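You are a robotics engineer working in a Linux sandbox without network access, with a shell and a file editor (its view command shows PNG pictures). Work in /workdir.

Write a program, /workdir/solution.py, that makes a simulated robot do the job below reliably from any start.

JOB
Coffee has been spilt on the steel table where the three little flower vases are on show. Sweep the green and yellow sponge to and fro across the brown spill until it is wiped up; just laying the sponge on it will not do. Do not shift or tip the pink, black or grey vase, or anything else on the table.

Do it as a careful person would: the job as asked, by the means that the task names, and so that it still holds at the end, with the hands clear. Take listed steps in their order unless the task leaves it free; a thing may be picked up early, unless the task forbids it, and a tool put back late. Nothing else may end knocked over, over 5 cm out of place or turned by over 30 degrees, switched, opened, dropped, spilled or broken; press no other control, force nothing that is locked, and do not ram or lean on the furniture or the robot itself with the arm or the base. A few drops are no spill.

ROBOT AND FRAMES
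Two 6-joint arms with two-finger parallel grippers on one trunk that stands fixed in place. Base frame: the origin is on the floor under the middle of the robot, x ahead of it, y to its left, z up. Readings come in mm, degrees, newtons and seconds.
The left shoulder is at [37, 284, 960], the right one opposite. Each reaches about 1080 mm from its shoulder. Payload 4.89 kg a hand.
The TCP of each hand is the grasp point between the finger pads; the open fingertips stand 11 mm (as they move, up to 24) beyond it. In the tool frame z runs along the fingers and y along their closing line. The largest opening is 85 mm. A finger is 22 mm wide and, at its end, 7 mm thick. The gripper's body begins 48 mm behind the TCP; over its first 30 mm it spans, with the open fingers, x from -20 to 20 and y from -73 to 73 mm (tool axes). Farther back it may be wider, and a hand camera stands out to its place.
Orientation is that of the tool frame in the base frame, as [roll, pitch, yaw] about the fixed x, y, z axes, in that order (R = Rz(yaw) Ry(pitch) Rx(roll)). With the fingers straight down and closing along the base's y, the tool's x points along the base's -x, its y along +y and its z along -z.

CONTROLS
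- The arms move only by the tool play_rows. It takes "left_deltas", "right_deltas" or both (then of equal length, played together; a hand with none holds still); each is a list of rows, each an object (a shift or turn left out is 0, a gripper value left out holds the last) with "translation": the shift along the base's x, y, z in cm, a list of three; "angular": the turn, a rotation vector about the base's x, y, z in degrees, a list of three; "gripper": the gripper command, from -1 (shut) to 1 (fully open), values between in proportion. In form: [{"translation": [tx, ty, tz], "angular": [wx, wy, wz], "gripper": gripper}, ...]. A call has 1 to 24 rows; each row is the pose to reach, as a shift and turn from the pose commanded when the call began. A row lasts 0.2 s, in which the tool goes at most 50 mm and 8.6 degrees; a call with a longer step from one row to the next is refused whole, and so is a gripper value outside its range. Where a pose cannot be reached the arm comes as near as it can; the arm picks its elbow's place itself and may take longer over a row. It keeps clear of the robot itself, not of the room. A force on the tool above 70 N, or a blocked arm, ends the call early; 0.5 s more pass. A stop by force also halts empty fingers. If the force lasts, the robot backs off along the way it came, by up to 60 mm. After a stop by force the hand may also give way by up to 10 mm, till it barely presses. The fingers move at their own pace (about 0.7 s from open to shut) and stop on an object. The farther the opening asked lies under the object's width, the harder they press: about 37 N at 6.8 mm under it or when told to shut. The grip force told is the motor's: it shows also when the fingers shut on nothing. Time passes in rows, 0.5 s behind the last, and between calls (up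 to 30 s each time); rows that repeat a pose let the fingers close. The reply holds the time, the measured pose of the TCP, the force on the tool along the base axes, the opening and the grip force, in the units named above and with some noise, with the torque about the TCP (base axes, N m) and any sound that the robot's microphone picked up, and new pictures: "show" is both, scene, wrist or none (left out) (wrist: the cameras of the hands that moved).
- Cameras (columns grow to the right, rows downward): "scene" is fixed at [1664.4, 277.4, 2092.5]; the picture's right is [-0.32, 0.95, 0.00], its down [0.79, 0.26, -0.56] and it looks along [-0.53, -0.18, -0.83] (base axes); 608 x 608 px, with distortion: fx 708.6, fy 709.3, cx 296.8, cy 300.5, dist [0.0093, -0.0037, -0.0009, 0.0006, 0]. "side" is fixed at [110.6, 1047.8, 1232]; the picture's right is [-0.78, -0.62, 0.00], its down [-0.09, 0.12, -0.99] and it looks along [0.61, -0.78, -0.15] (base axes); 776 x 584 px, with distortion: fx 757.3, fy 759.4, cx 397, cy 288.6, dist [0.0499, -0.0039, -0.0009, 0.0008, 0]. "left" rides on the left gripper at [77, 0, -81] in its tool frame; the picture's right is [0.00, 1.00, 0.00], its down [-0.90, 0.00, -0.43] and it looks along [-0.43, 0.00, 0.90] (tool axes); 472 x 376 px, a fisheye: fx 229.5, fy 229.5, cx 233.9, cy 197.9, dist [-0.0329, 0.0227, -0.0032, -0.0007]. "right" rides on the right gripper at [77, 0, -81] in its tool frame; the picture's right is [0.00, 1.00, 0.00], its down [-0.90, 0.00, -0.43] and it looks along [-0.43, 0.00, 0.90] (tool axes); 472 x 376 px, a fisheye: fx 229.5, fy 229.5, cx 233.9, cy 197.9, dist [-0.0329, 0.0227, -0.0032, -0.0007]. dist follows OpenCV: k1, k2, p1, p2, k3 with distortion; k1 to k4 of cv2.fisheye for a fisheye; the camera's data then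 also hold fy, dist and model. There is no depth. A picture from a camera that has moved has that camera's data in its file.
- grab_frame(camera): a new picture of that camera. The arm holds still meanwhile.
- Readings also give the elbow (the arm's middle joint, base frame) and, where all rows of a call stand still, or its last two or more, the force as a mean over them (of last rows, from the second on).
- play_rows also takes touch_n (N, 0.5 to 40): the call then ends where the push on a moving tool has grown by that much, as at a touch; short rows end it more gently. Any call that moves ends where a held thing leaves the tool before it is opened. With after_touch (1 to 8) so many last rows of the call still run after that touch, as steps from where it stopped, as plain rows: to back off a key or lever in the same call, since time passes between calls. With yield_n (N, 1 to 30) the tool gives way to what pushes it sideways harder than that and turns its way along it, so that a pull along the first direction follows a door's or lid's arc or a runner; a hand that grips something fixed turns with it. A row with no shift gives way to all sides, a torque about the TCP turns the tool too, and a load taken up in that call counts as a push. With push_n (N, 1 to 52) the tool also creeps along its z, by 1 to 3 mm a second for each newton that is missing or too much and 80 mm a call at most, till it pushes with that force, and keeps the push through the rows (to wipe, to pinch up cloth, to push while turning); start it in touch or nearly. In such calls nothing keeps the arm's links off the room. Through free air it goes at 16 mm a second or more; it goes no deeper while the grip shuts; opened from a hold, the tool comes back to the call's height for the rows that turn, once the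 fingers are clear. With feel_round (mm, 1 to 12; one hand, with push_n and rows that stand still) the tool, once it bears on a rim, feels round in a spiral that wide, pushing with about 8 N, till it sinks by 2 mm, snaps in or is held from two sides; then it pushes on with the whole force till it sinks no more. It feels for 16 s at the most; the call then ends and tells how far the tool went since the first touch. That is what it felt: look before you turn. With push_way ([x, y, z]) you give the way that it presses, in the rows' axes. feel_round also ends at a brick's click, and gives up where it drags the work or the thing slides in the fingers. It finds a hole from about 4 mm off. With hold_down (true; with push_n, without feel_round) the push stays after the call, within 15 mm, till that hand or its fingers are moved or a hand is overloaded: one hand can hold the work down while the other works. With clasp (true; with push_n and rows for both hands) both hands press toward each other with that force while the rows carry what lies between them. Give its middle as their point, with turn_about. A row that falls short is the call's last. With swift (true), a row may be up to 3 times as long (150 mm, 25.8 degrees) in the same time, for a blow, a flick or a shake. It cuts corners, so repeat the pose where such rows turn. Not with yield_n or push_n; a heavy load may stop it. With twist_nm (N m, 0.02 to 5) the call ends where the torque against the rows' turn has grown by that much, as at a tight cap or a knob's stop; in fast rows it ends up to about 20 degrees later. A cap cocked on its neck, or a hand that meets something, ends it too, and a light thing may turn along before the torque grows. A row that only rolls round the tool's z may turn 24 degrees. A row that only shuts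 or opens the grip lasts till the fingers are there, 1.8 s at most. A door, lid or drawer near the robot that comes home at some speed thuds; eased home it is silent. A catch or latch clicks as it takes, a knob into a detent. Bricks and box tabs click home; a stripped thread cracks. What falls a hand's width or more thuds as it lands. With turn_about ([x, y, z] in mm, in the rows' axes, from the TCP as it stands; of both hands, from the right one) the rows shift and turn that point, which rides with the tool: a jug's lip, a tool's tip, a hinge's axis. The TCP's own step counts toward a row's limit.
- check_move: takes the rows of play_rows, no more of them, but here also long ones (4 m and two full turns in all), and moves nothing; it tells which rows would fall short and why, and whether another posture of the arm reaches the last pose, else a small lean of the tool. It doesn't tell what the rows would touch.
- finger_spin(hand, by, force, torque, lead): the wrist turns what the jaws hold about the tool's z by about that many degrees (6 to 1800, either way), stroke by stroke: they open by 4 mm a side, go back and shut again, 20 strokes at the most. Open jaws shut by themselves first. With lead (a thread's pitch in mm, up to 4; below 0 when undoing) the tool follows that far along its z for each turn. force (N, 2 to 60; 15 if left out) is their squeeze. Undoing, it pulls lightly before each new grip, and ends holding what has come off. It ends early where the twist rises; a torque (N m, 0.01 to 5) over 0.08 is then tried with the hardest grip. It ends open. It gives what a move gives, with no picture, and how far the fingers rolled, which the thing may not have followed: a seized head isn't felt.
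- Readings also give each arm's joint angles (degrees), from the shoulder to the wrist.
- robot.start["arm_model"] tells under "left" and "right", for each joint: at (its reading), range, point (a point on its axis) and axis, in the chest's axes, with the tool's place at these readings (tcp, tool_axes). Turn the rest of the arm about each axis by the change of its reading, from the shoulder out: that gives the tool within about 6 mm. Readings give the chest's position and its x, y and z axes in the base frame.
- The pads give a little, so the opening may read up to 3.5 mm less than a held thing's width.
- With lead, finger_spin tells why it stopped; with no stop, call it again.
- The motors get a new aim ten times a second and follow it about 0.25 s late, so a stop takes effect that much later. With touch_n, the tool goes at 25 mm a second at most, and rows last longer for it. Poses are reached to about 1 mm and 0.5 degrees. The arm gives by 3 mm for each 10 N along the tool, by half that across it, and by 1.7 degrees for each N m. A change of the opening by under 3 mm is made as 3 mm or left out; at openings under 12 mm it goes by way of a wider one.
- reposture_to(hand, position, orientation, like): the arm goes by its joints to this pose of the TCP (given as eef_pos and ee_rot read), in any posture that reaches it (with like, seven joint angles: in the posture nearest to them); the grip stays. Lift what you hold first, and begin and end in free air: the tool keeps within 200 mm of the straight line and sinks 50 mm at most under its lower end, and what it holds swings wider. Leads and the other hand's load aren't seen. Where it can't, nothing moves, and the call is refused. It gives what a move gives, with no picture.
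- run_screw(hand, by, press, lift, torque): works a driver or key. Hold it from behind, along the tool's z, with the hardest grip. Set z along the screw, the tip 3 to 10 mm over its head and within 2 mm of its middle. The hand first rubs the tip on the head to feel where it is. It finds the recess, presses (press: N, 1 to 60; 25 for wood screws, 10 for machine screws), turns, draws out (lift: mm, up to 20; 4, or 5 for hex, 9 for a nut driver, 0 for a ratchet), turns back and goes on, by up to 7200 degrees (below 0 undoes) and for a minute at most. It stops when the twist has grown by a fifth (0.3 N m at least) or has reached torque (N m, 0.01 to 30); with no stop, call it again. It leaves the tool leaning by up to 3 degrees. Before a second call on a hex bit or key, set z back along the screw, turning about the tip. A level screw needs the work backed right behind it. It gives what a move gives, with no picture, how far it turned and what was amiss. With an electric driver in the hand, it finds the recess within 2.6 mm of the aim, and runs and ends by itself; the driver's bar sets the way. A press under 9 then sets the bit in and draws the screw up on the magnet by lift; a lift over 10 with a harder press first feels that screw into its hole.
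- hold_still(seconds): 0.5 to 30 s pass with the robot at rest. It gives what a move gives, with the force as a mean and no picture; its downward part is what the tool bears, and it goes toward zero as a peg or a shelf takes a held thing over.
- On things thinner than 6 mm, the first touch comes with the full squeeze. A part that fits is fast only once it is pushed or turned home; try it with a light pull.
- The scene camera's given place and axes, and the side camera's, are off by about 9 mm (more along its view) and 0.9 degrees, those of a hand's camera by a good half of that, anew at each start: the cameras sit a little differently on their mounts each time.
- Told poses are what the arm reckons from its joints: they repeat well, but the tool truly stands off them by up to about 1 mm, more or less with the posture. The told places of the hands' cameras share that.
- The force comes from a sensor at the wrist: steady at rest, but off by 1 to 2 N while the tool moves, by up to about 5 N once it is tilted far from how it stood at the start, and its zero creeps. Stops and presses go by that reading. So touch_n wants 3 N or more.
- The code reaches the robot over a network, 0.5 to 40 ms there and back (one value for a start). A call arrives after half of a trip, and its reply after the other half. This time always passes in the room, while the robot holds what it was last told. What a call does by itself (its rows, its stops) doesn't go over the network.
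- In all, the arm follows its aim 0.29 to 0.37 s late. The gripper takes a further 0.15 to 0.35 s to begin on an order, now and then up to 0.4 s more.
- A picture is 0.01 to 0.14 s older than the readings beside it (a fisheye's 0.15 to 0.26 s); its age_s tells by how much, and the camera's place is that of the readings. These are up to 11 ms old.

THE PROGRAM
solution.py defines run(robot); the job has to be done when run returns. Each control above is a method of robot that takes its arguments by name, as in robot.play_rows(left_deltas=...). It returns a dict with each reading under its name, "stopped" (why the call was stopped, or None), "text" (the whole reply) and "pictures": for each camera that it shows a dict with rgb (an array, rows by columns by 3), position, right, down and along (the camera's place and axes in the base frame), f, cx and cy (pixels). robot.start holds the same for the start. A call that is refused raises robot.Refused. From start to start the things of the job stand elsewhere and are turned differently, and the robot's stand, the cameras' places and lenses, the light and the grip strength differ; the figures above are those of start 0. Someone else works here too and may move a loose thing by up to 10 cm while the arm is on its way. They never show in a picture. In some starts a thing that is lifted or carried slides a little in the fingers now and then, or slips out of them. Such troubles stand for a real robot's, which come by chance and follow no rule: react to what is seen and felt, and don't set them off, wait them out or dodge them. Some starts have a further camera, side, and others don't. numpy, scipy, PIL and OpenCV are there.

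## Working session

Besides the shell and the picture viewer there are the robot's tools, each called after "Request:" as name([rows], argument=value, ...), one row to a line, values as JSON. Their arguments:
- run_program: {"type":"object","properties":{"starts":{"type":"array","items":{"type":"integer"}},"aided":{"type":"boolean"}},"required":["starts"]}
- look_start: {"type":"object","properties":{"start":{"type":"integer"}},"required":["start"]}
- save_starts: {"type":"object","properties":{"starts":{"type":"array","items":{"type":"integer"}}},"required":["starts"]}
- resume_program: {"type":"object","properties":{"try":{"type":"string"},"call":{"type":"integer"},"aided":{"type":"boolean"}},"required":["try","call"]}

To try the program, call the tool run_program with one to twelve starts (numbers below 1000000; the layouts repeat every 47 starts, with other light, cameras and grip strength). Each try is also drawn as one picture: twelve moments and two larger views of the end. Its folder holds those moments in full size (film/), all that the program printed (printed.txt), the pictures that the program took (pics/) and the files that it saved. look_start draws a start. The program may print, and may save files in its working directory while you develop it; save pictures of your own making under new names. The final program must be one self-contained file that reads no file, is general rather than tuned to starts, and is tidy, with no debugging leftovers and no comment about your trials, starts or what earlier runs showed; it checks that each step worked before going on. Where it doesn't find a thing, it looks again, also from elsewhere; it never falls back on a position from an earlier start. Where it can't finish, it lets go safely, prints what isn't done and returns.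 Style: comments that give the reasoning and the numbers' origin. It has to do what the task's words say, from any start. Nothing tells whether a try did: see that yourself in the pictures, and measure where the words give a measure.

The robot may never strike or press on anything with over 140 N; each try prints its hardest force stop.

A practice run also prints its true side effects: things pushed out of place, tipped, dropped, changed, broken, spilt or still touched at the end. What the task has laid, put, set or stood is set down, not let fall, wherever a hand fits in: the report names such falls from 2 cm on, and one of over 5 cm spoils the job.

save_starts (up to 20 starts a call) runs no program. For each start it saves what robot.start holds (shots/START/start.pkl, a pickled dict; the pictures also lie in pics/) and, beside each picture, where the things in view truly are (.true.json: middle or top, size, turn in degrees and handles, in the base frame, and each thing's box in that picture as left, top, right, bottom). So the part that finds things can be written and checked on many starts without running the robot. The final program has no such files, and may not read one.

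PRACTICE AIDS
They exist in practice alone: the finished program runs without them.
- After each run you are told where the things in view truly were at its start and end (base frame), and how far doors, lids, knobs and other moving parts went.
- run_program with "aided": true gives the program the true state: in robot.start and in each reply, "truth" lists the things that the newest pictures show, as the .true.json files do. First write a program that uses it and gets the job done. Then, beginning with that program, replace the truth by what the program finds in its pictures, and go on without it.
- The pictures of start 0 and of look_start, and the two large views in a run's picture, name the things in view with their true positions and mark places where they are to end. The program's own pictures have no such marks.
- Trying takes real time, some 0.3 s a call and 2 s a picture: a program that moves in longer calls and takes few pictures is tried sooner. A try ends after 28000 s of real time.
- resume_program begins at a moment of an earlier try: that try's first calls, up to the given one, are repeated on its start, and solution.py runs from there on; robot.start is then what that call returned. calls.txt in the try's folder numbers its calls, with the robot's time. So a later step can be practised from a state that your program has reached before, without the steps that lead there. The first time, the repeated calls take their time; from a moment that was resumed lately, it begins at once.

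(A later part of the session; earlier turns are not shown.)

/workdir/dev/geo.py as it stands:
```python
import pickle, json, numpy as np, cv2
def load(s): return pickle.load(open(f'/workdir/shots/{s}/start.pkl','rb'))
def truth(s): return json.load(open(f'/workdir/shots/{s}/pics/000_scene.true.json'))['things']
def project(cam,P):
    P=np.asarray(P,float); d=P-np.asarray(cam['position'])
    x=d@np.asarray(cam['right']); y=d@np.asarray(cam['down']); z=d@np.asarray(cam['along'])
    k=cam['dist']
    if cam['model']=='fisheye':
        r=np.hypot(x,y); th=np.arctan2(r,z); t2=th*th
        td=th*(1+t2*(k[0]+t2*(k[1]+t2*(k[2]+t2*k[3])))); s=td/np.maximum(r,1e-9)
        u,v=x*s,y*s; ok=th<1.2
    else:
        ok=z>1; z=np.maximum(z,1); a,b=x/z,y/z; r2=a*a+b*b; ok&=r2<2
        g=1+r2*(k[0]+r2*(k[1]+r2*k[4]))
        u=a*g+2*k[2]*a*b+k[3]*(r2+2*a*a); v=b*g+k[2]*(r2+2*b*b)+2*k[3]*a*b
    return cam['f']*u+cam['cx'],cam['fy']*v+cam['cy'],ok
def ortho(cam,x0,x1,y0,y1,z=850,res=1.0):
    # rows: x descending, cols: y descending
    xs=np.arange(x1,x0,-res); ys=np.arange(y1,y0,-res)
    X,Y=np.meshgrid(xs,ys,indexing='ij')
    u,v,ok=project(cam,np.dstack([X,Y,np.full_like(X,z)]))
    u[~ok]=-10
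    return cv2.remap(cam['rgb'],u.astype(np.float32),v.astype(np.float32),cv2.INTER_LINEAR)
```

View /workdir/dev/o1.png

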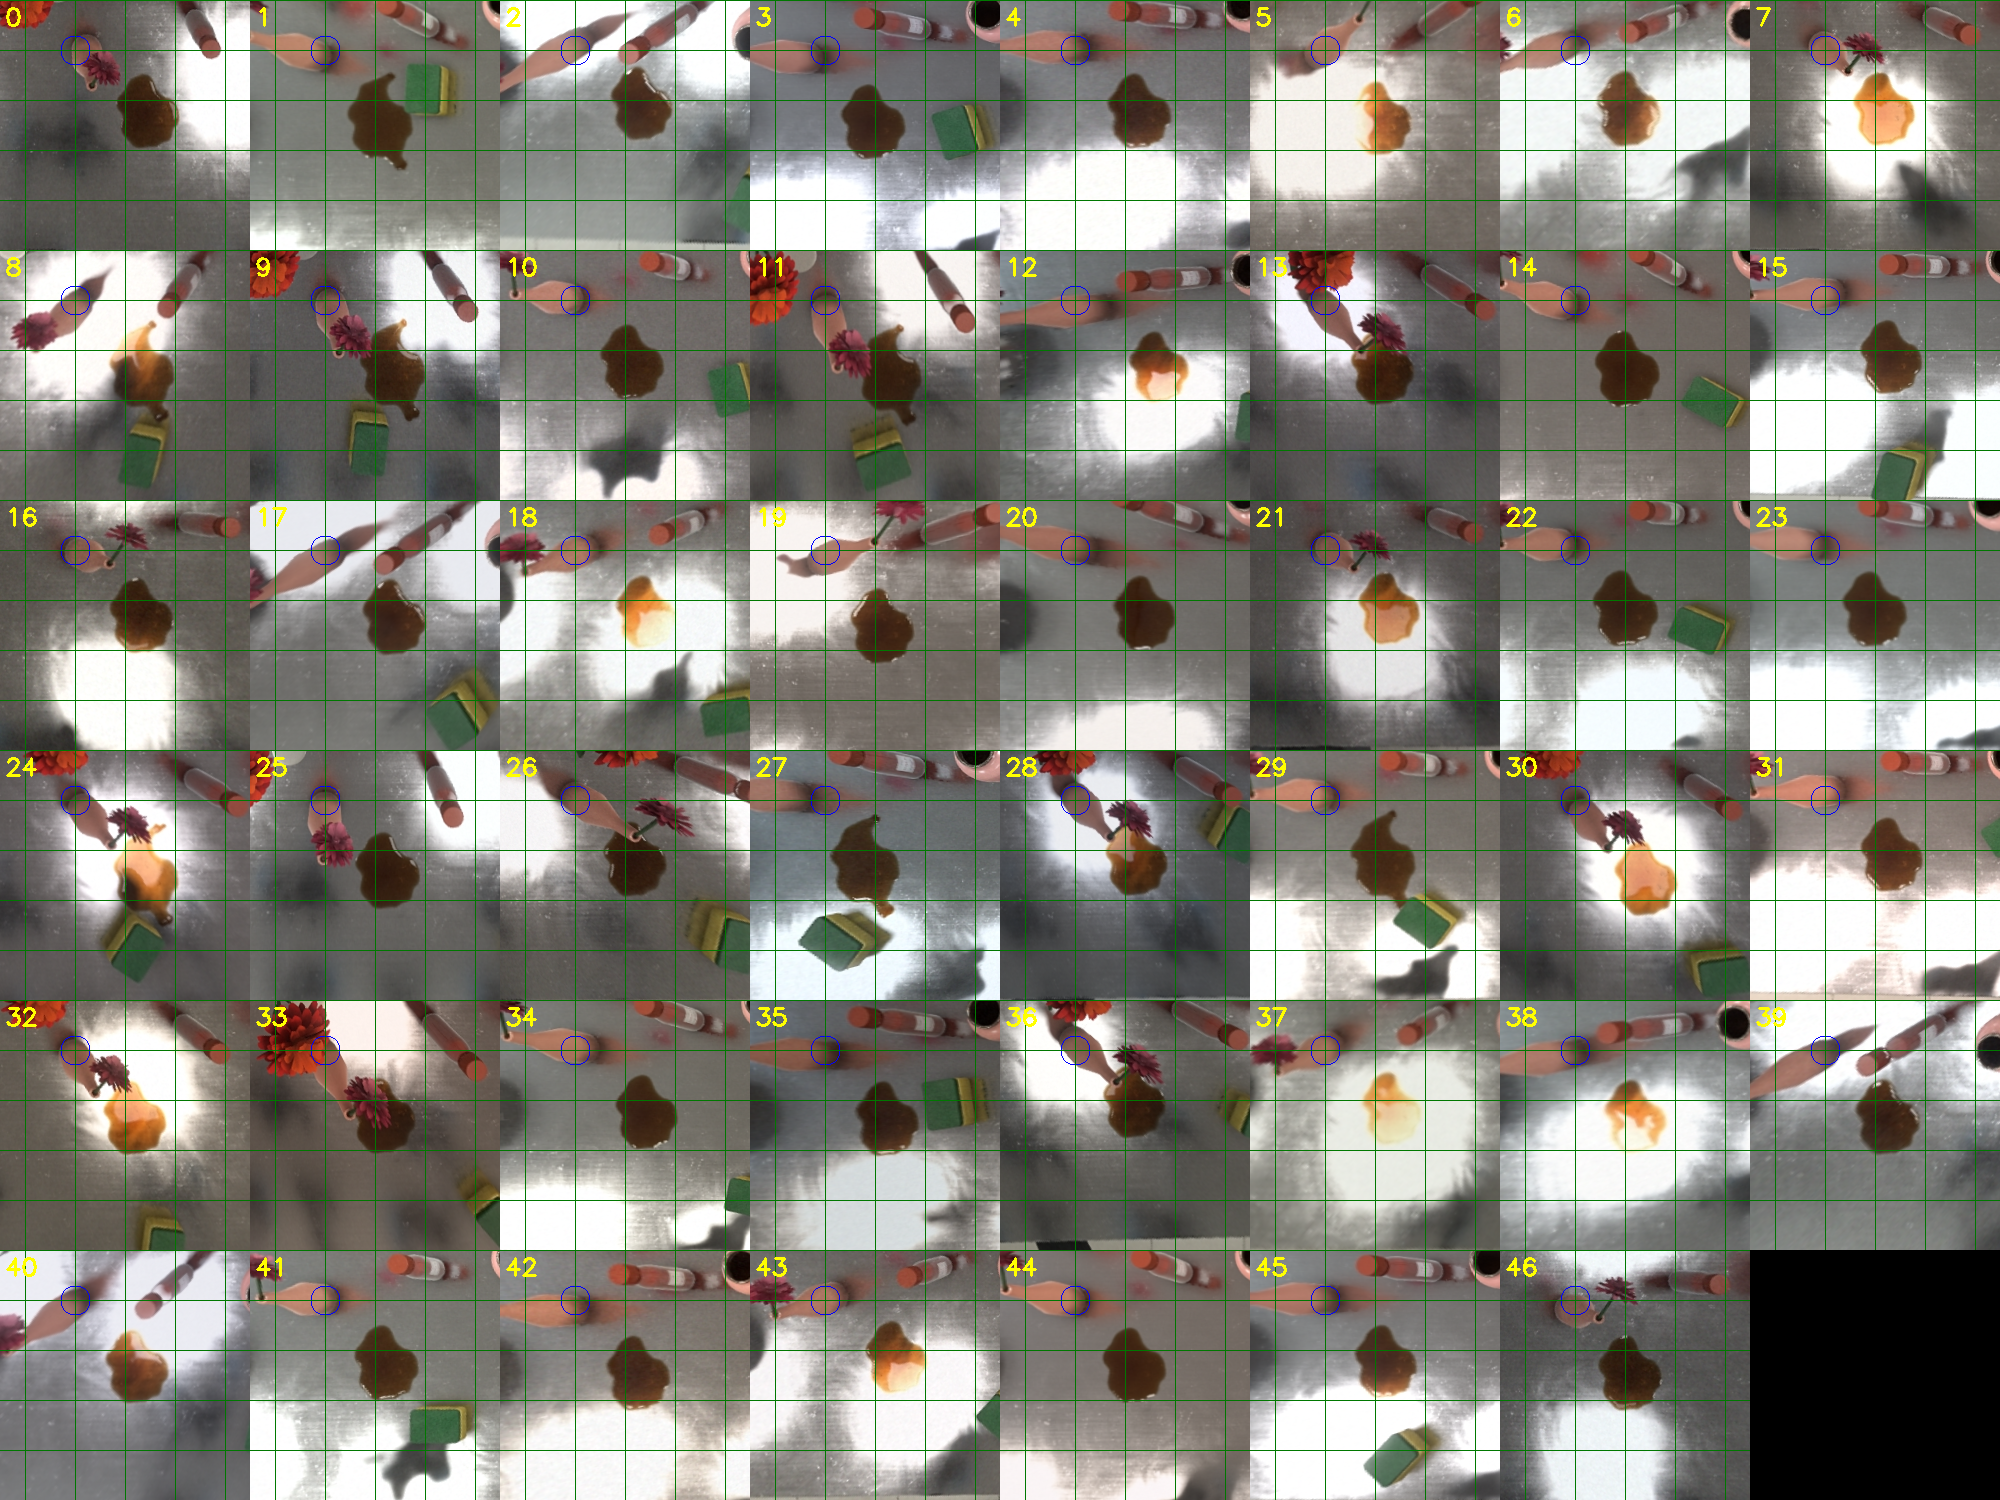

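```bash
cd /workdir/dev; cat > kin0.py <<'E'
from geo import *
from scipy.spatial.transform import Rotation as Rot
def ik(side,p,R):
    s=1 if side=='left' else -1
    M=np.diag([1,s,1.]); p=M@p; Z=M@R[:,2]; X=M@R[:,0]
    w=p-242*Z-np.array([60,420,960.])
    r=np.sqrt(w[0]**2+w[1]**2-134**2); h=np.arctan2(w[1],w[0])+np.arctan2(134,r)
    e=np.array([np.cos(h),np.sin(h),0]); l=np.array([-e[1],e[0],0])
    a=np.cross(Z,l); a/=np.linalg.norm(a)
    u,v=r-100*a@e,w[2]-100*a[2]; D=np.hypot(u,v)
    q7=np.degrees(np.arctan2(np.cross(a,-X)@(-Z),a@-X))
    return D,q7,v+960
def tool(yaw,pitch,camup,lean=0):
    # fingers point down and, by pitch, toward yaw
    R=np.array([[1,0,0],[0,-1,0],[0,0,-1.]]) if camup else np.array([[-1,0,0],[0,1,0],[0,0,-1.]])
    return Rot.from_euler('xyz',[lean,0,0],degrees=True).as_matrix().__rmatmul__(Rot.from_euler('z',yaw,degrees=True).as_matrix())@Rot.from_euler('y',-pitch,degrees=True).as_matrix()@R
def sponge(s):
    t=[a for a in truth(s) if a['name']=='sponge'][0]; c=np.array(t['corners'])[:,:2]
    a,b=c[1]-c[0],c[2]-c[1]
    d=a if np.hypot(*a)>np.hypot(*b) else b
    return np.array(t['centre'][:2]),np.degrees(np.arctan2(d[1],d[0]))
if __name__=='__main__':
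  d=load(0)
  for side in('left','right'):
    print(ik(side,np.array(d[side+'_eef_pos']),Rot.from_euler('xyz',d[side+'_ee_rot'],degrees=True).as_matrix()),d[side+'_joint angles'])
  for s in range(47):
    c,yaw=sponge(s); v=np.array([a for a in truth(s) if a['name']=='bud vase'][0]['centre'][:2])
    tip=v+[-45,-115]
    out=f'{s:2d} sp {c} rel {c-v} yaw {(yaw+90)%180-90:4.0f} tipL {np.hypot(*(tip-[60,420])):.0f} tipR {np.hypot(*(tip-[60,-420])):.0f} '
    for side in('left','right'):
        out+=' | '+side[0]
        for pitch in(0,15,30,45):
            best=min(ik(side,np.r_[c-15*np.array([np.cos(np.radians(y)),np.sin(np.radians(y))]),872],tool(y,pitch,True))[0] for y in(yaw,yaw+180))
            out+=f' {817-best:5.0f}'
    print(out)
E
python3 kin0.py; python3 - <<'E'
import cv2
a=cv2.imread('/workdir/shots/20/pics/000_scene.png')[180:400,30:220]
b=cv2.imread('/workdir/shots/0/pics/000_side.png')[100:320,420:610]
c=cv2.imread('/workdir/shots/14/pics/000_scene.png')[0:220,20:210]
cv2.imwrite('/workdir/dev/g.png',cv2.resize(cv2.hconcat([a,b,c]),None,fx=2.5,fy=2.5,interpolation=cv2.INTER_CUBIC))
E
```

```text
(np.float64(620.8464125048065), np.float64(9.721884971293422), np.float64(1328.8)) [9.7, 15.0, 0.0, 81.2, 96.1, 90.0, 9.7]
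(np.float64(542.0492437395347), np.float64(-8.17559295762445), np.float64(1314.3968416726464)) [-8.3, 3.3, 0.0, 97.0, 100.2, 89.9, -8.2]
 0 sp [ 750. -270.] rel [-283. -470.] yaw   27 tipL 987 tipR 1057  | l   -59   -40   -24   -14 | r   218   283   341   383
 1 sp [1062.  -76.] rel [ -71. -226.] yaw   -3 tipL 1098 tipR 1124  | l  -191  -133   -84   -51 | r  -132   -73   -23    10
 2 sp [ 839. -160.] rel [-294. -360.] yaw  -27 tipL 1081 tipR 1145  | l   -44    20    73   110 | r   101   147   184   209
 3 sp [ 936. -105.] rel [-147. -305.] yaw   17 tipL 1034 tipR 1101  | l   -98   -56   -21     2 | r    -4    61   116   155
 4 sp [ 838. -366.] rel [-195. -516.] yaw  -79 tipL 1005 tipR 1034  | l  -180  -127   -81   -48 | r   133   140   143   144
 5 sp [ 728. -372.] rel [-355. -522.] yaw  -23 tipL 1051 tipR 1079  | l  -110   -53    -5    27 | r   253   313   363   396
 6 sp [ 853. -271.] rel [-180. -521.] yaw  -68 tipL 971 tipR 1081  | l  -125   -68   -18    17 | r   107   119   128   133
 7 sp [ 709. -336.] rel [-324. -486.] yaw  -34 tipL 1005 tipR 1034  | l   -69    -7    45    80 | r   266   316   358   385
 8 sp [799. 119.] rel [-284. -131.] yaw  -13 tipL 1019 tipR 1125  | l   128   193   249   287 | r     7    49    84   106
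 9 sp [772.  77.] rel [-261.  -73.] yaw   -6 tipL 1005 tipR 1034  | l   135   197   249   284 | r    55   104   145   171
10 sp [ 851. -176.] rel [-182. -326.] yaw   14 tipL 1005 tipR 1034  | l   -68   -28     5    26 | r    99   164   221   260
11 sp [802.  97.] rel [-281. -103.] yaw  -71 tipL 1034 tipR 1101  | l   112   156   195   225 | r    12    27    40    49
12 sp [859. -96.] rel [-224. -346.] yaw  -11 tipL 1019 tipR 1125  | l   -25    35    85   119 | r    62   117   162   192
13 sp [ 926. -322.] rel [-157. -472.] yaw  -21 tipL 1051 tipR 1079  | l  -213  -153  -103   -69 | r    54   111   160   192
14 sp [938. -99.] rel [-195. -299.] yaw   61 tipL 1081 tipR 1145  | l  -107  -108  -111  -118 | r   -11    38    81   114
15 sp [723.  -8.] rel [-360. -158.] yaw  -16 tipL 1051 tipR 1079  | l   136   199   252   289 | r   140   184   221   244
16 sp [ 804. -297.] rel [-329. -547.] yaw   77 tipL 1067 tipR 1168  | l  -113   -80   -52   -29 | r   162   185   204   219
17 sp [829. -12.] rel [-304. -262.] yaw   32 tipL 1067 tipR 1168  | l    37    67    92   108 | r    56   122   178   217
18 sp [715. -96.] rel [-318. -296.] yaw  -80 tipL 987 tipR 1057  | l    89   137   180   212 | r   184   200   213   220
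19 sp [ 899. -401.] rel [-184. -551.] yaw  -24 tipL 1051 tipR 1079  | l  -246  -187  -137  -104 | r    86   145   195   228
20 sp [ 744. -328.] rel [-289. -478.] yaw  -31 tipL 1005 tipR 1034  | l   -86   -25    27    63 | r   231   283   326   353
21 sp [ 962. -214.] rel [-121. -414.] yaw    4 tipL 1034 tipR 1101  | l  -178  -128   -87   -60 | r     2    66   120   158
22 sp [ 965. -124.] rel [-168. -274.] yaw   66 tipL 1098 tipR 1124  | l  -141  -135  -131  -130 | r   -30    13    51    80
23 sp [ 841. -277.] rel [-242. -477.] yaw   37 tipL 1034 tipR 1101  | l  -131  -120  -111  -105 | r   130   189   241   280
24 sp [773. 156.] rel [-260.  -94.] yaw  -33 tipL 971 tipR 1081  | l   165   230   287   328 | r     0    19    34    44
25 sp [ 792. -161.] rel [-291. -411.] yaw   63 tipL 1019 tipR 1125  | l   -19    -8     1     6 | r   145   192   234   267
26 sp [858. -46.] rel [-275. -296.] yaw  -14 tipL 1067 tipR 1168  | l     3    65   117   153 | r    42    92   134   161
27 sp [759. 109.] rel [-274.  -91.] yaw   52 tipL 987 tipR 1057  | l   149   164   175   181 | r    50   113   168   207
28 sp [1019.  -64.] rel [ -64. -314.] yaw  -29 tipL 1019 tipR 1125  | l  -146   -82   -28    10 | r  -100   -58   -24    -1
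29 sp [834. -16.] rel [-249. -216.] yaw   53 tipL 1034 tipR 1101  | l    26    33    38    40 | r    52   111   163   200
30 sp [836. -60.] rel [-297. -260.] yaw  -82 tipL 1081 tipR 1145  | l     9    50    87   115 | r    60    77    90   100
31 sp [1010. -177.] rel [ -73. -377.] yaw  -56 tipL 1034 tipR 1101  | l  -195  -136   -86   -51 | r   -63   -42   -25   -14
32 sp [760.  29.] rel [-373. -171.] yaw   -8 tipL 1081 tipR 1145  | l   123   184   236   271 | r    91   141   182   208
33 sp [ 720. -140.] rel [-313. -340.] yaw   41 tipL 987 tipR 1057  | l    48    57    62    65 | r   207   271   327   369
34 sp [ 740. -154.] rel [-293. -354.] yaw   79 tipL 987 tipR 1057  | l    29    60    87   108 | r   188   222   252   275
35 sp [987. -14.] rel [ -96. -264.] yaw    8 tipL 1019 tipR 1125  | l   -98   -45    -0    29 | r   -85   -23    29    65
36 sp [ 869. -118.] rel [-164. -368.] yaw   69 tipL 971 tipR 1081  | l   -56   -44   -35   -29 | r    58   101   139   169
37 sp [ 895. -308.] rel [-238. -558.] yaw  -25 tipL 1067 tipR 1168  | l  -180  -119   -68   -33 | r    82   137   183   213
38 sp [ 841. -302.] rel [-242. -552.] yaw    0 tipL 1019 tipR 1125  | l  -140   -93   -54   -29 | r   136   201   257   296
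39 sp [ 912. -267.] rel [-171. -517.] yaw   82 tipL 1019 tipR 1125  | l  -174  -142  -114   -91 | r    51    70    85    97
40 sp [ 884. -201.] rel [-249. -401.] yaw   77 tipL 1081 tipR 1145  | l  -113   -88   -66   -48 | r    66    95   121   141
41 sp [786.  16.] rel [-247. -234.] yaw  -90 tipL 971 tipR 1081  | l    88   118   145   166 | r    72   105   133   156
42 sp [ 983. -297.] rel [-150. -497.] yaw   31 tipL 1081 tipR 1145  | l  -250  -227  -209  -196 | r    -5    55   106   144
43 sp [ 839. -100.] rel [-244. -350.] yaw   48 tipL 1019 tipR 1125  | l   -22   -14    -8    -4 | r    83   142   194   232
44 sp [ 834. -274.] rel [-249. -524.] yaw   48 tipL 1019 tipR 1125  | l  -127  -127  -130  -133 | r   135   187   234   270
45 sp [768.  86.] rel [-315. -164.] yaw  -44 tipL 1019 tipR 1125  | l   142   205   260   300 | r    44    55    64    68
46 sp [ 926. -354.] rel [-207. -554.] yaw   51 tipL 1081 tipR 1145  | l  -247  -246  -247  -251 | r    54    98   137   168
```

View /workdir/dev/g.png

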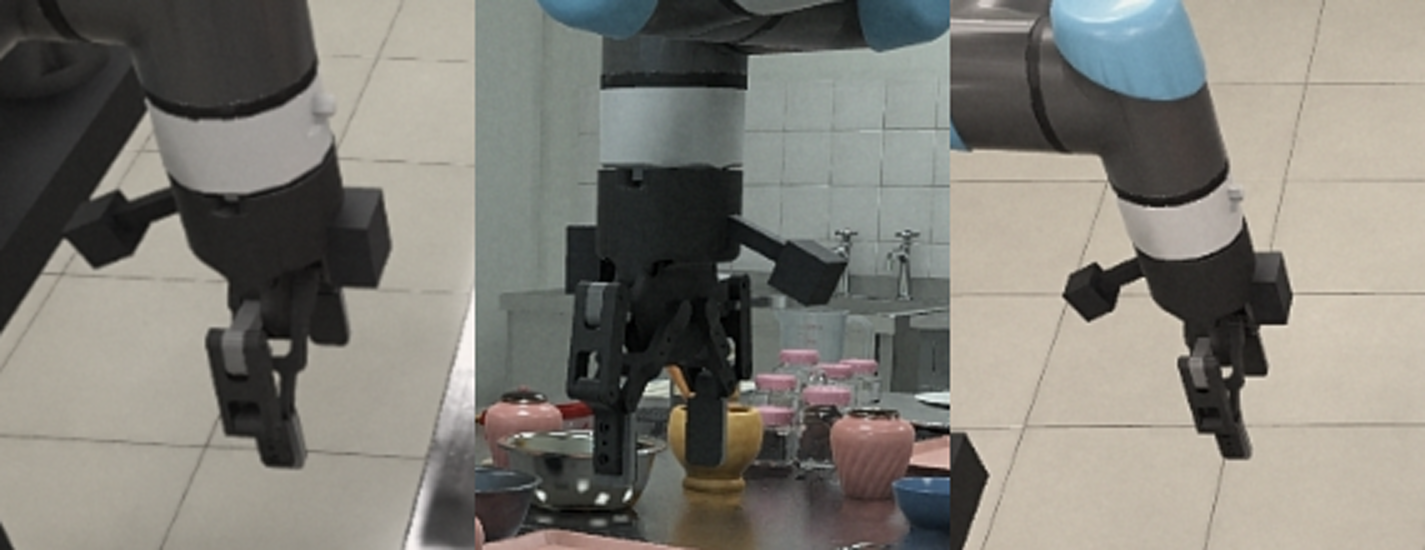

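```bash
cd /workdir; cat > dev/lib0.py <<'E'
import numpy as np, cv2, pickle
from scipy.spatial.transform import Rotation as Rot
def tool(yaw,pitch,camup=False,lean=0):
    R=np.diag([1,-1,-1.]) if camup else np.diag([-1,1,-1.])
    return Rot.from_euler('ZXY',[yaw,lean,-pitch],degrees=True).as_matrix()@R
def unit(a): return np.array([np.cos(np.radians(a)),np.sin(np.radians(a)),0])
class Arm:
    def __init__(s,robot,side):
        s.robot=robot; s.side=side; s.r=robot.start; s.sync()
    def sync(s):
        s.p=np.array(s.r[s.side+'_eef_pos'],float); s.R=Rot.from_euler('xyz',s.r[s.side+'_ee_rot'],degrees=True).as_matrix()
    def go(s,way,step=40,turn=8,grip=None,tag='',**kw):
        poses=[]; p,R=s.p,s.R
        for w in way:
            q,Q=w if isinstance(w,tuple) else (w,R)
            q=np.array(q,float); rv=Rot.from_matrix(Q@R.T).as_rotvec()
            n=int(max(1,np.ceil(np.linalg.norm(q-p)/step),np.ceil(np.degrees(np.linalg.norm(rv))/turn)))
            poses+=[(p+(q-p)*i/n,Rot.from_rotvec(rv*i/n).as_matrix()@R) for i in range(1,n+1)]
            p,R=q,Q
        for i in range(0,len(poses),24):
            ch=poses[i:i+24]
            rows=[dict(translation=((q-s.p)/10).tolist(),angular=Rot.from_matrix(Q@s.R.T).as_rotvec(degrees=True).tolist()) for q,Q in ch]
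            if grip is not None:
                for r in rows: r['gripper']=grip
            s.r=s.robot.play_rows(**{s.side+'_deltas':rows},**kw)
            s.p,s.R=ch[-1]
            r=s.r; d=s.side
            print(tag,'t',r['t'],'cmd',s.p.round(1),'pos',r[d+'_eef_pos'],'rot',r[d+'_ee_rot'],'F',r[d+'_contact_force'],'M',r[d+'_moment'],'gap',r[d+'_finger_gap'],r[d+'_finger_force'],'J',r[d+'_joint angles'],'stop',r['stopped'])
            extra=[l for l in r['text'].split('\n') if not l.startswith(('left_','right_','chest','t:'))]
            if extra: print('   TEXT',extra)
            if r['stopped']: s.sync(); break
        return s.r
def snap(robot,cam,name):
    r=robot.grab_frame(camera=cam); pickle.dump(r['pictures'][cam],open(f'{name}_{cam}.pkl','wb')); return r
def sponge_truth(tr):
    t=[a for a in tr if a['name']=='sponge'][0]; c=np.array(t['corners'])[:,:2]
    a,b=c[1]-c[0],c[2]-c[1]
    d=a if np.hypot(*a)>np.hypot(*b) else b
    return np.array(t['centre'],float),(np.degrees(np.arctan2(d[1],d[0]))+90)%180-90
E
cat dev/lib0.py > solution.py; cat >> solution.py <<'E'
def run(robot):
    tr=robot.start['truth']; print(tr)
    if isinstance(tr,dict): tr=tr['things']
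    c,yaw=sponge_truth(tr); v=np.array([a for a in tr if a['name']=='bud vase'][0]['centre'],float)
    sp=np.array([v[0]-130,v[1]-120,850])
    L=Arm(robot,'left'); Rt=Arm(robot,'right')
    L.go([([sp[0]-90,sp[1]+30,1080],tool(-20,15))],tag='look'); snap(robot,'left','a0')
    L.go([([c[0],c[1],1000],tool(yaw,0))],tag='look2'); snap(robot,'left','a1')
    g=c-15*unit(yaw); g[2]=878; R=tool(yaw,42)
    L.go([(g+[0,0,70],R)],tag='pre'); snap(robot,'left','a2')
    L.go([g],step=15,tag='down'); snap(robot,'left','a3'); snap(robot,'side','a3')
    L.go([g],grip=-1,tag='shut'); L.go([g]*3,tag='hold'); snap(robot,'left','a4'); snap(robot,'side','a4')
    L.go([g+[0,0,30]],step=15,tag='up'); print(snap(robot,'left','a5')['truth'])
    R=tool(-25,42)
    a=sp+[-15,0,28]
    L.go([(a+[0,0,30],R)],tag='over')
    L.go([a+[0,0,8]],tag='over2')
    L.go([a+[0,0,-10]],step=2,touch_n=6,tag='touch')
    L.go([L.p]*3,tag='rest'); snap(robot,'left','a6'); snap(robot,'side','a6')
    z=L.p.copy()
    L.go([z+[0,0,40],z+[-150,150,120]],tag='away'); snap(robot,'scene','a7');snap(robot,'left','a7')
    L.go([z+[0,-100,40],z+[0,-100,0]],tag='back')
    L.go([z+[0,100,0]],step=20,tag='sweep')
    L.go([L.p+[0,0,40],z+[-150,150,120]],tag='away'); snap(robot,'scene','a8');snap(robot,'left','a8')
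    L.go([z+[0,-100,40],z+[0,-100,0]],tag='back')
    L.go([z+[0,100,0],z+[0,-100,0]],step=20,tag='sweep')
    L.go([L.p+[0,0,40],z+[-150,150,120]],tag='away'); snap(robot,'scene','a9');print(snap(robot,'left','a9')['truth'])
E
```

```text
(no output)
```

Request:
run_program(starts=[15], aided=true)

```text
start 15: the program ran to its end; ended at 40 s after 34 calls; force stops 0; side effects: sponge tipped; sponge is still touched; picture: runs/004_start15/film.png
truly, at the start (base frame, mm): sponge middle [723.0, -8.0, 866.0]; bud vase middle [1083.0, 150.0, 917.0], turned 0.0 degrees; bud vase middle [1327.0, 70.0, 892.0], turned 0.0 degrees; bud vase middle [1346.0, 280.0, 925.0], turned 0.0 degrees; saucepan lid middle [950.0, 467.0, 965.0], turned 90.0 degrees; saucepan middle [950.0, 550.0, 899.0], turned 90.0 degrees
truly, at the end (base frame, mm): sponge middle [798.0, 162.0, 963.0]; bud vase middle [1083.0, 150.0, 917.0], turned 0.0 degrees; bud vase middle [1327.0, 70.0, 892.0], turned 0.0 degrees; bud vase middle [1346.0, 280.0, 925.0], turned 0.0 degrees; saucepan lid middle [950.0, 467.0, 965.0], turned 90.0 degrees; dahlia middle [1110.0, 138.0, 952.0], turned -1.0 degrees; saucepan middle [950.0, 550.0, 899.0], turned 90.0 degrees; bottle cap middle [1141.0, -70.0, 961.0], turned 0.0 degrees; chilli sauce bottle middle [1141.0, -70.0, 908.0], turned 0.0 degrees
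 the tool's z of: [160.0, -180.0]"]
away t 30.1 cmd [ 788.9  179.5 1016.6] pos [788.2, 180.4, 1011.0] rot [179.9, 42.1, 155.1] F [-0.2, -2.3, -0.7] M [0.3, -0.05, 0.22] gap 4.1 11.7 J [3.7, 26.1, 0.0, 97.3, 163.4, 76.0, -16.1] stop None
   TEXT ["left joints allow a turn about the tool's z of: [160.0, -190.0]"]
back t 32.7 cmd [938.9 -70.5 896.6] pos [938.1, -69.2, 894.7] rot [179.9, 42.2, 155.1] F [1.4, 0.8, 5.6] M [0.2, 0.09, 0.11] gap 4.3 11.7 J [20.8, 65.8, 0.0, 43.2, 151.0, 87.4, -3.0] stop None
   TEXT ["left joints allow a turn about the tool's z of: [170.0, -170.0]"]
sweep t 37.4 cmd [938.9 -70.5 896.6] pos [938.0, -68.8, 894.8] rot [179.9, 42.1, 155.1] F [0.1, 0.3, 4.6] M [0.24, -0.01, 0.13] gap 4.3 12.1 J [20.8, 65.8, 0.0, 43.2, 151.0, 87.4, -3.0] stop None
   TEXT ["left joints allow a turn about the tool's z of: [170.0, -170.0]"]
away t 39.8 cmd [ 788.9  179.5 1016.6] pos [788.3, 179.3, 1010.9] rot [180.0, 42.1, 155.0] F [0.9, -1.1, -1.3] M [0.14, 0.01, 0.04] gap 4.1 11.8 J [3.7, 26.1, 0.0, 97.2, 163.4, 76.0, -16.1] stop None
   TEXT ["left joints allow a turn about the tool's z of: [160.0, -190.0]"]
[{'name': 'sponge', 'centre': [798.0, 162.0, 963.0], 'corners': [[776.0, 208.0, 982.0], [743.0, 154.0, 963.0], [822.0, 116.0, 945.0], [853.0, 171.0, 963.0]], 'top_z': 1001.0}, {'name': 'bud vase', 'centre': [1083.0, 150.0, 917.0], 'size': [62.0, 62.0, 135.0], 'yaw': 0.0, 'tilt': 0, 'foot_top_z': [850.0, 985.0]}, {'name': 'bud vase', 'centre': [1327.0, 70.0, 892.0], 'size': [44.0, 44.0, 85.0], 'yaw': 0.0, 'tilt': 0, 'foot_top_z': [850.0, 935.0]}, {'name': 'bud vase', 'centre': [1346.0, 280.0, 925.0], 'size': [62.0, 62.0, 150.0], 'yaw': 0.0, 'tilt': 0, 'foot_top_z': [850.0, 1000.0]}, {'name': 'saucepan lid', 'centre': [950.0, 467.0, 965.0], 'size': [180.0, 180.0, 58.0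], 'yaw': 90.0, 'tilt': 0, 'foot_top_z': [936.0, 995.0], 'handles': [[950.0, 467.0, 988.0]]}, {'name': 'dahlia', 'centre': [1110.0, 138.0, 952.0], 'size': [69.0, 68.0, 191.0], 'yaw': -1.0, 'tilt': 10, 'foot_top_z': [851.0, 1053.0]}, {'name': 'saucepan', 'centre': [950.0, 550.0, 899.0], 'size': [344.0, 178.0, 97.0], 'yaw': 90.0, 'tilt': 0, 'foot_top_z': [850.0, 947.0], 'handles': [[950.0, 659.0, 935.0]]}, {'name': 'bottle cap', 'centre': [1141.0, -70.0, 961.0], 'size': [36.0, 36.0, 16.0], 'yaw': 0.0, 'tilt': 0, 'foot_top_z': [953.0, 969.0]}, {'name': 'chilli sauce bottle', 'centre': [1141.0, -70.0, 908.0], 'size': [44.0, 44.0, 116.0], 'yaw': 0.0, 'tilt': 0, 'foot_top_z': [850.0, 966.0]}]
```

```bash
cd /workdir/runs/004_start15; ls . pics; grep -v -e "^\[{" -e "joints allow" printed.txt | cut -c1-260; cat > /workdir/dev/sheet.py <<'E'
import sys,pickle,cv2,numpy as np
out=sys.argv[1]; n=int(sys.argv[2]); W=int(sys.argv[3]); ims=[]
for f in sys.argv[4:]:
    im=pickle.load(open(f,'rb'))['rgb'][:,:,::-1].copy() if f.endswith('pkl') else cv2.imread(f)
    H=int(W*0.8); s=min(W/im.shape[1],H/im.shape[0]); im=cv2.resize(im,None,fx=s,fy=s,interpolation=cv2.INTER_AREA if s<1 else cv2.INTER_CUBIC)
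    c=np.zeros((H,W,3),np.uint8); c[:im.shape[0],:im.shape[1]]=im[:H,:W]; cv2.putText(c,f.split('/')[-1][:-4],(5,18),0,0.55,(0,255,255),2); ims.append(c)
while len(ims)%n: ims.append(ims[0]*0)
cv2.imwrite(out,np.vstack([np.hstack(ims[i:i+n]) for i in range(0,len(ims),n)]))
E
python3 /workdir/dev/sheet.py /workdir/dev/s.png 4 470 a*.pkl
```

```text
.:
a0_left.pkl
a1_left.pkl
a2_left.pkl
a3_left.pkl
a3_side.pkl
a4_left.pkl
a4_side.pkl
a5_left.pkl
a6_left.pkl
a6_side.pkl
a7_left.pkl
a7_scene.pkl
a8_left.pkl
a8_scene.pkl
a9_left.pkl
a9_scene.pkl
calls.txt
film
film.png
pics
printed.txt
solution.py

pics:
000_left.json
000_left.png
000_right.json
000_right.png
000_scene.json
000_scene.png
000_side.json
000_side.png
002_left.json
002_left.png
004_left.json
004_left.png
007_left.json
007_left.png
009_left.json
009_left.png
010_side.json
010_side.png
014_left.json
014_left.png
015_side.json
015_side.png
017_left.json
017_left.png
023_left.json
023_left.png
024_side.json
024_side.png
027_scene.json
027_scene.png
028_left.json
028_left.png
033_scene.json
033_scene.png
034_left.json
034_left.png
039_scene.json
039_scene.png
040_left.json
040_left.png
look t 2.6 cmd [ 863.   60. 1080.] pos [862.1, 59.3, 1079.4] rot [179.8, 14.8, 159.8] F [0.1, -1.5, -1.0] M [0.18, -0.03, 0.03] gap 85.3 0.1 J [15.1, 49.1, 0.0, 33.5, 97.4, 88.9, -4.8] stop None
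look2 t 4.4 cmd [ 723.   -8. 1000.] pos [722.7, -8.3, 1000.0] rot [-179.9, 0.2, 164.4] F [0.2, -0.4, 0.1] M [0.06, 0.03, 0.01] gap 85.3 0.0 J [23.1, 42.3, 0.0, 52.5, 95.0, 89.9, 7.5] stop None
pre t 6.3 cmd [708.6  -4.  948. ] pos [708.3, -3.7, 948.3] rot [180.0, 41.8, 164.3] F [0.2, -1.3, 0.0] M [0.19, 0.0, 0.12] gap 85.3 0.0 J [25.2, 33.3, 0.0, 96.9, 171.5, 96.3, 7.1] stop None
down t 8.0 cmd [708.6  -4.  878. ] pos [708.4, -4.2, 878.2] rot [180.0, 41.8, 164.3] F [0.1, -1.9, -0.1] M [0.24, -0.02, 0.18] gap 85.3 0.1 J [25.2, 40.0, 0.0, 98.5, 179.8, 96.3, 7.1] stop None
shut t 12.3 cmd [708.6  -4.  878. ] pos [707.8, -4.2, 883.6] rot [-179.9, 42.4, 164.3] F [-0.7, -1.5, 10.4] M [0.27, 0.05, 0.18] gap 18.0 28.4 J [25.2, 39.6, 0.0, 98.7, 180.3, 96.3, 7.1] stop None
hold t 13.6 cmd [708.6  -4.  878. ] pos [708.2, -4.1, 883.6] rot [-179.7, 42.4, 164.4] F [-1.7, -1.4, 10.1] M [0.22, -0.01, 0.16] gap 17.7 28.5 J [25.2, 39.6, 0.0, 98.7, 180.3, 96.2, 7.1] stop None
up t 14.8 cmd [708.6  -4.  908. ] pos [708.0, -3.8, 908.1] rot [-179.8, 42.0, 164.3] F [0.6, -1.4, -1.2] M [0.17, -0.05, 0.09] gap 16.8 26.1 J [25.2, 37.0, 0.0, 98.2, 176.7, 96.2, 7.1] stop None
over t 16.9 cmd [938.  30. 908.] pos [937.9, 30.2, 907.9] rot [-179.8, 42.0, 155.3] F [0.1, -1.5, 0.0] M [0.18, 0.02, 0.09] gap 5.5 13.6 J [14.1, 57.4, 0.0, 57.9, 156.7, 82.8, -7.9] stop None
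over2 t 17.8 cmd [938.  30. 886.] pos [938.6, 29.6, 894.8] rot [-179.9, 42.7, 155.2] F [2.4, -2.4, 12.2] M [0.18, 0.02, 0.1] gap 5.5 13.5 J [14.1, 58.4, 0.0, 58.4, 159.1, 82.7, -7.9] stop None
touch t 19.5 cmd [938.  30. 868.] pos [938.9, 29.5, 896.6] rot [179.9, 43.1, 155.1] F [1.0, -1.9, 7.4] M [0.13, -0.15, 0.11] gap 5.5 13.3 J [14.1, 58.4, 0.0, 58.4, 159.4, 82.8, -7.9] stop stopped in row 6 (left hand): the force on the tool changed by as much a
rest t 20.8 cmd [938.9  29.5 896.6] pos [938.4, 29.8, 896.6] rot [-179.8, 42.5, 155.3] F [2.0, -2.4, 8.6] M [0.17, -0.04, 0.09] gap 5.5 13.4 J [14.1, 58.3, 0.0, 58.3, 158.6, 82.7, -7.9] stop None
away t 23.0 cmd [ 788.9  179.5 1016.6] pos [787.4, 179.8, 1011.3] rot [-179.8, 42.1, 155.3] F [0.9, -1.5, -0.7] M [0.2, 0.04, 0.09] gap 5.5 14.0 J [3.7, 26.0, 0.0, 97.4, 163.5, 75.9, -15.9] stop None
back t 25.5 cmd [938.9 -70.5 896.6] pos [938.5, -70.7, 896.9] rot [-179.9, 42.4, 155.3] F [1.7, -1.5, 8.9] M [0.14, 0.01, 0.07] gap 5.5 13.9 J [20.9, 65.8, 0.0, 43.0, 151.1, 87.3, -2.8] stop None
sweep t 28.2 cmd [938.9 129.5 896.6] pos [937.8, 128.7, 892.8] rot [-179.5, 42.2, 155.4] F [0.5, -3.6, 4.2] M [0.09, 0.04, 0.12] gap 4.3 12.2 J [6.8, 53.6, 0.0, 68.0, 162.3, 77.7, -13.4] stop None
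away t 30.1 cmd [ 788.9  179.5 1016.6] pos [788.2, 180.4, 1011.0] rot [179.9, 42.1, 155.1] F [-0.2, -2.3, -0.7] M [0.3, -0.05, 0.22] gap 4.1 11.7 J [3.7, 26.1, 0.0, 97.3, 163.4, 76.0, -16.1] stop None
back t 32.7 cmd [938.9 -70.5 896.6] pos [938.1, -69.2, 894.7] rot [179.9, 42.2, 155.1] F [1.4, 0.8, 5.6] M [0.2, 0.09, 0.11] gap 4.3 11.7 J [20.8, 65.8, 0.0, 43.2, 151.0, 87.4, -3.0] stop None
sweep t 37.4 cmd [938.9 -70.5 896.6] pos [938.0, -68.8, 894.8] rot [179.9, 42.1, 155.1] F [0.1, 0.3, 4.6] M [0.24, -0.01, 0.13] gap 4.3 12.1 J [20.8, 65.8, 0.0, 43.2, 151.0, 87.4, -3.0] stop None
away t 39.8 cmd [ 788.9  179.5 1016.6] pos [788.3, 179.3, 1010.9] rot [180.0, 42.1, 155.0] F [0.9, -1.1, -1.3] M [0.14, 0.01, 0.04] gap 4.1 11.8 J [3.7, 26.1, 0.0, 97.2, 163.4, 76.0, -16.1] stop None
```

View /workdir/dev/s.png

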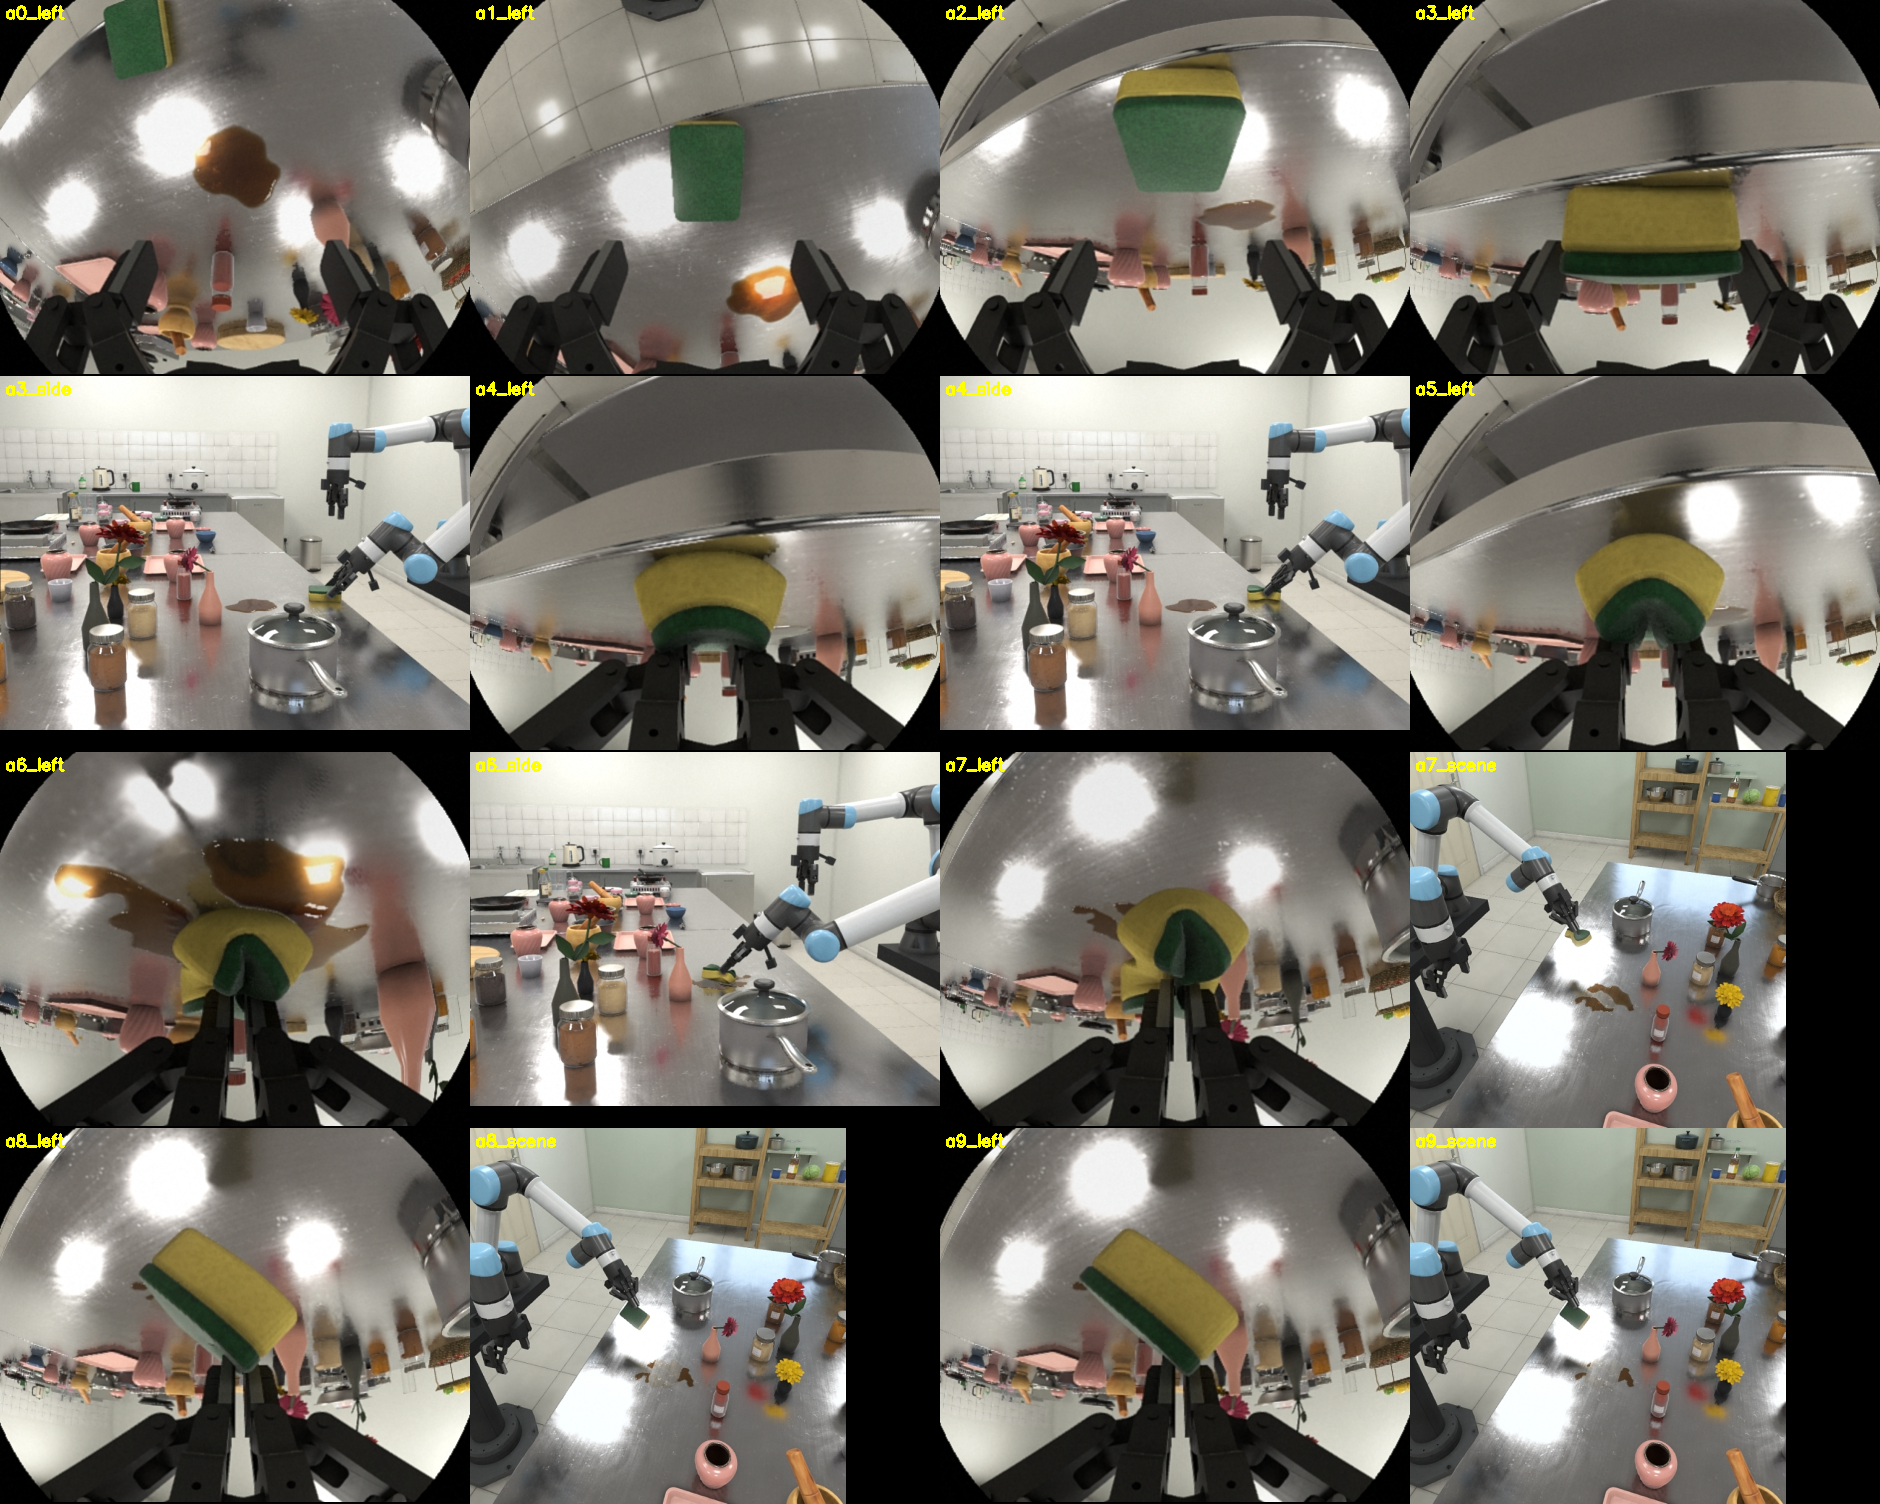

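```bash
cd /workdir; sed -i "s/if not l.startswith(('left_','right_','chest','t:'))/if not l.startswith(('left','right','chest','t:'))/; s/,'J',r\[d+'_joint angles'\]//" dev/lib0.py; cat dev/lib0.py > solution.py; cat >> solution.py <<'E'
def sp_true(r):
    t=[a for a in r['truth'] if a['name']=='sponge']
    print('   sponge',t and (t[0]['centre'],t[0]['corners'],t[0]['top_z']))
def run(robot):
    tr=robot.start['truth']
    c,yaw=sponge_truth(tr); v=np.array([a for a in tr if a['name']=='bud vase'][0]['centre'],float)
    sp=np.array([v[0]-130,v[1]-120,850])
    L=Arm(robot,'left'); Rt=Arm(robot,'right')
    g=c-20*unit(yaw); g[2]=878; R=tool(yaw,42)
    L.go([(g+[0,0,150],R),g+[0,0,70]],tag='pre')
    L.go([g],step=15,tag='down')
    for gap in (56,50,44):
        L.go([g],grip=gap/42.5-1,tag='shut'); L.go([g]*3,tag='hold'); sp_true(snap(robot,'left',f'a{gap}'))
    L.go([g+[0,0,30]],step=15,tag='up'); sp_true(snap(robot,'left','b0'))
    R=tool(-15,42)
    a=sp+[-60,-110,28]
    L.go([(a+[0,0,30],R)],tag='over')
    for dz in (4,2,0,-2,-4):
        L.go([a+[0,0,dz]]*4,step=15,tag=f'dz{dz}')
    sp_true(snap(robot,'left','b1'))
    z=a+[0,0,-2]
    def look(n):
        p=L.p.copy(); L.go([p+[0,0,30],z+[-150,250,100]],tag='away'); snap(robot,'scene',n); sp_true(snap(robot,'left',n)); L.go([p+[0,0,30]]); L.go([p],step=10)
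    L.go([z+[0,110,0]],step=12,tag='half'); sp_true(snap(robot,'left','b2'))
    L.go([z+[0,220,0]],step=12,tag='sweep'); look('c0')
    L.go([z+[0,0,0]],step=12,tag='sweep'); look('c1')
    L.go([z+[70,0,0],z+[70,170,0]],step=12,tag='sweep'); look('c2')
    L.go([z+[70,0,0]],step=12,tag='sweep'); look('c3')
E
```

```text
(no output)
```

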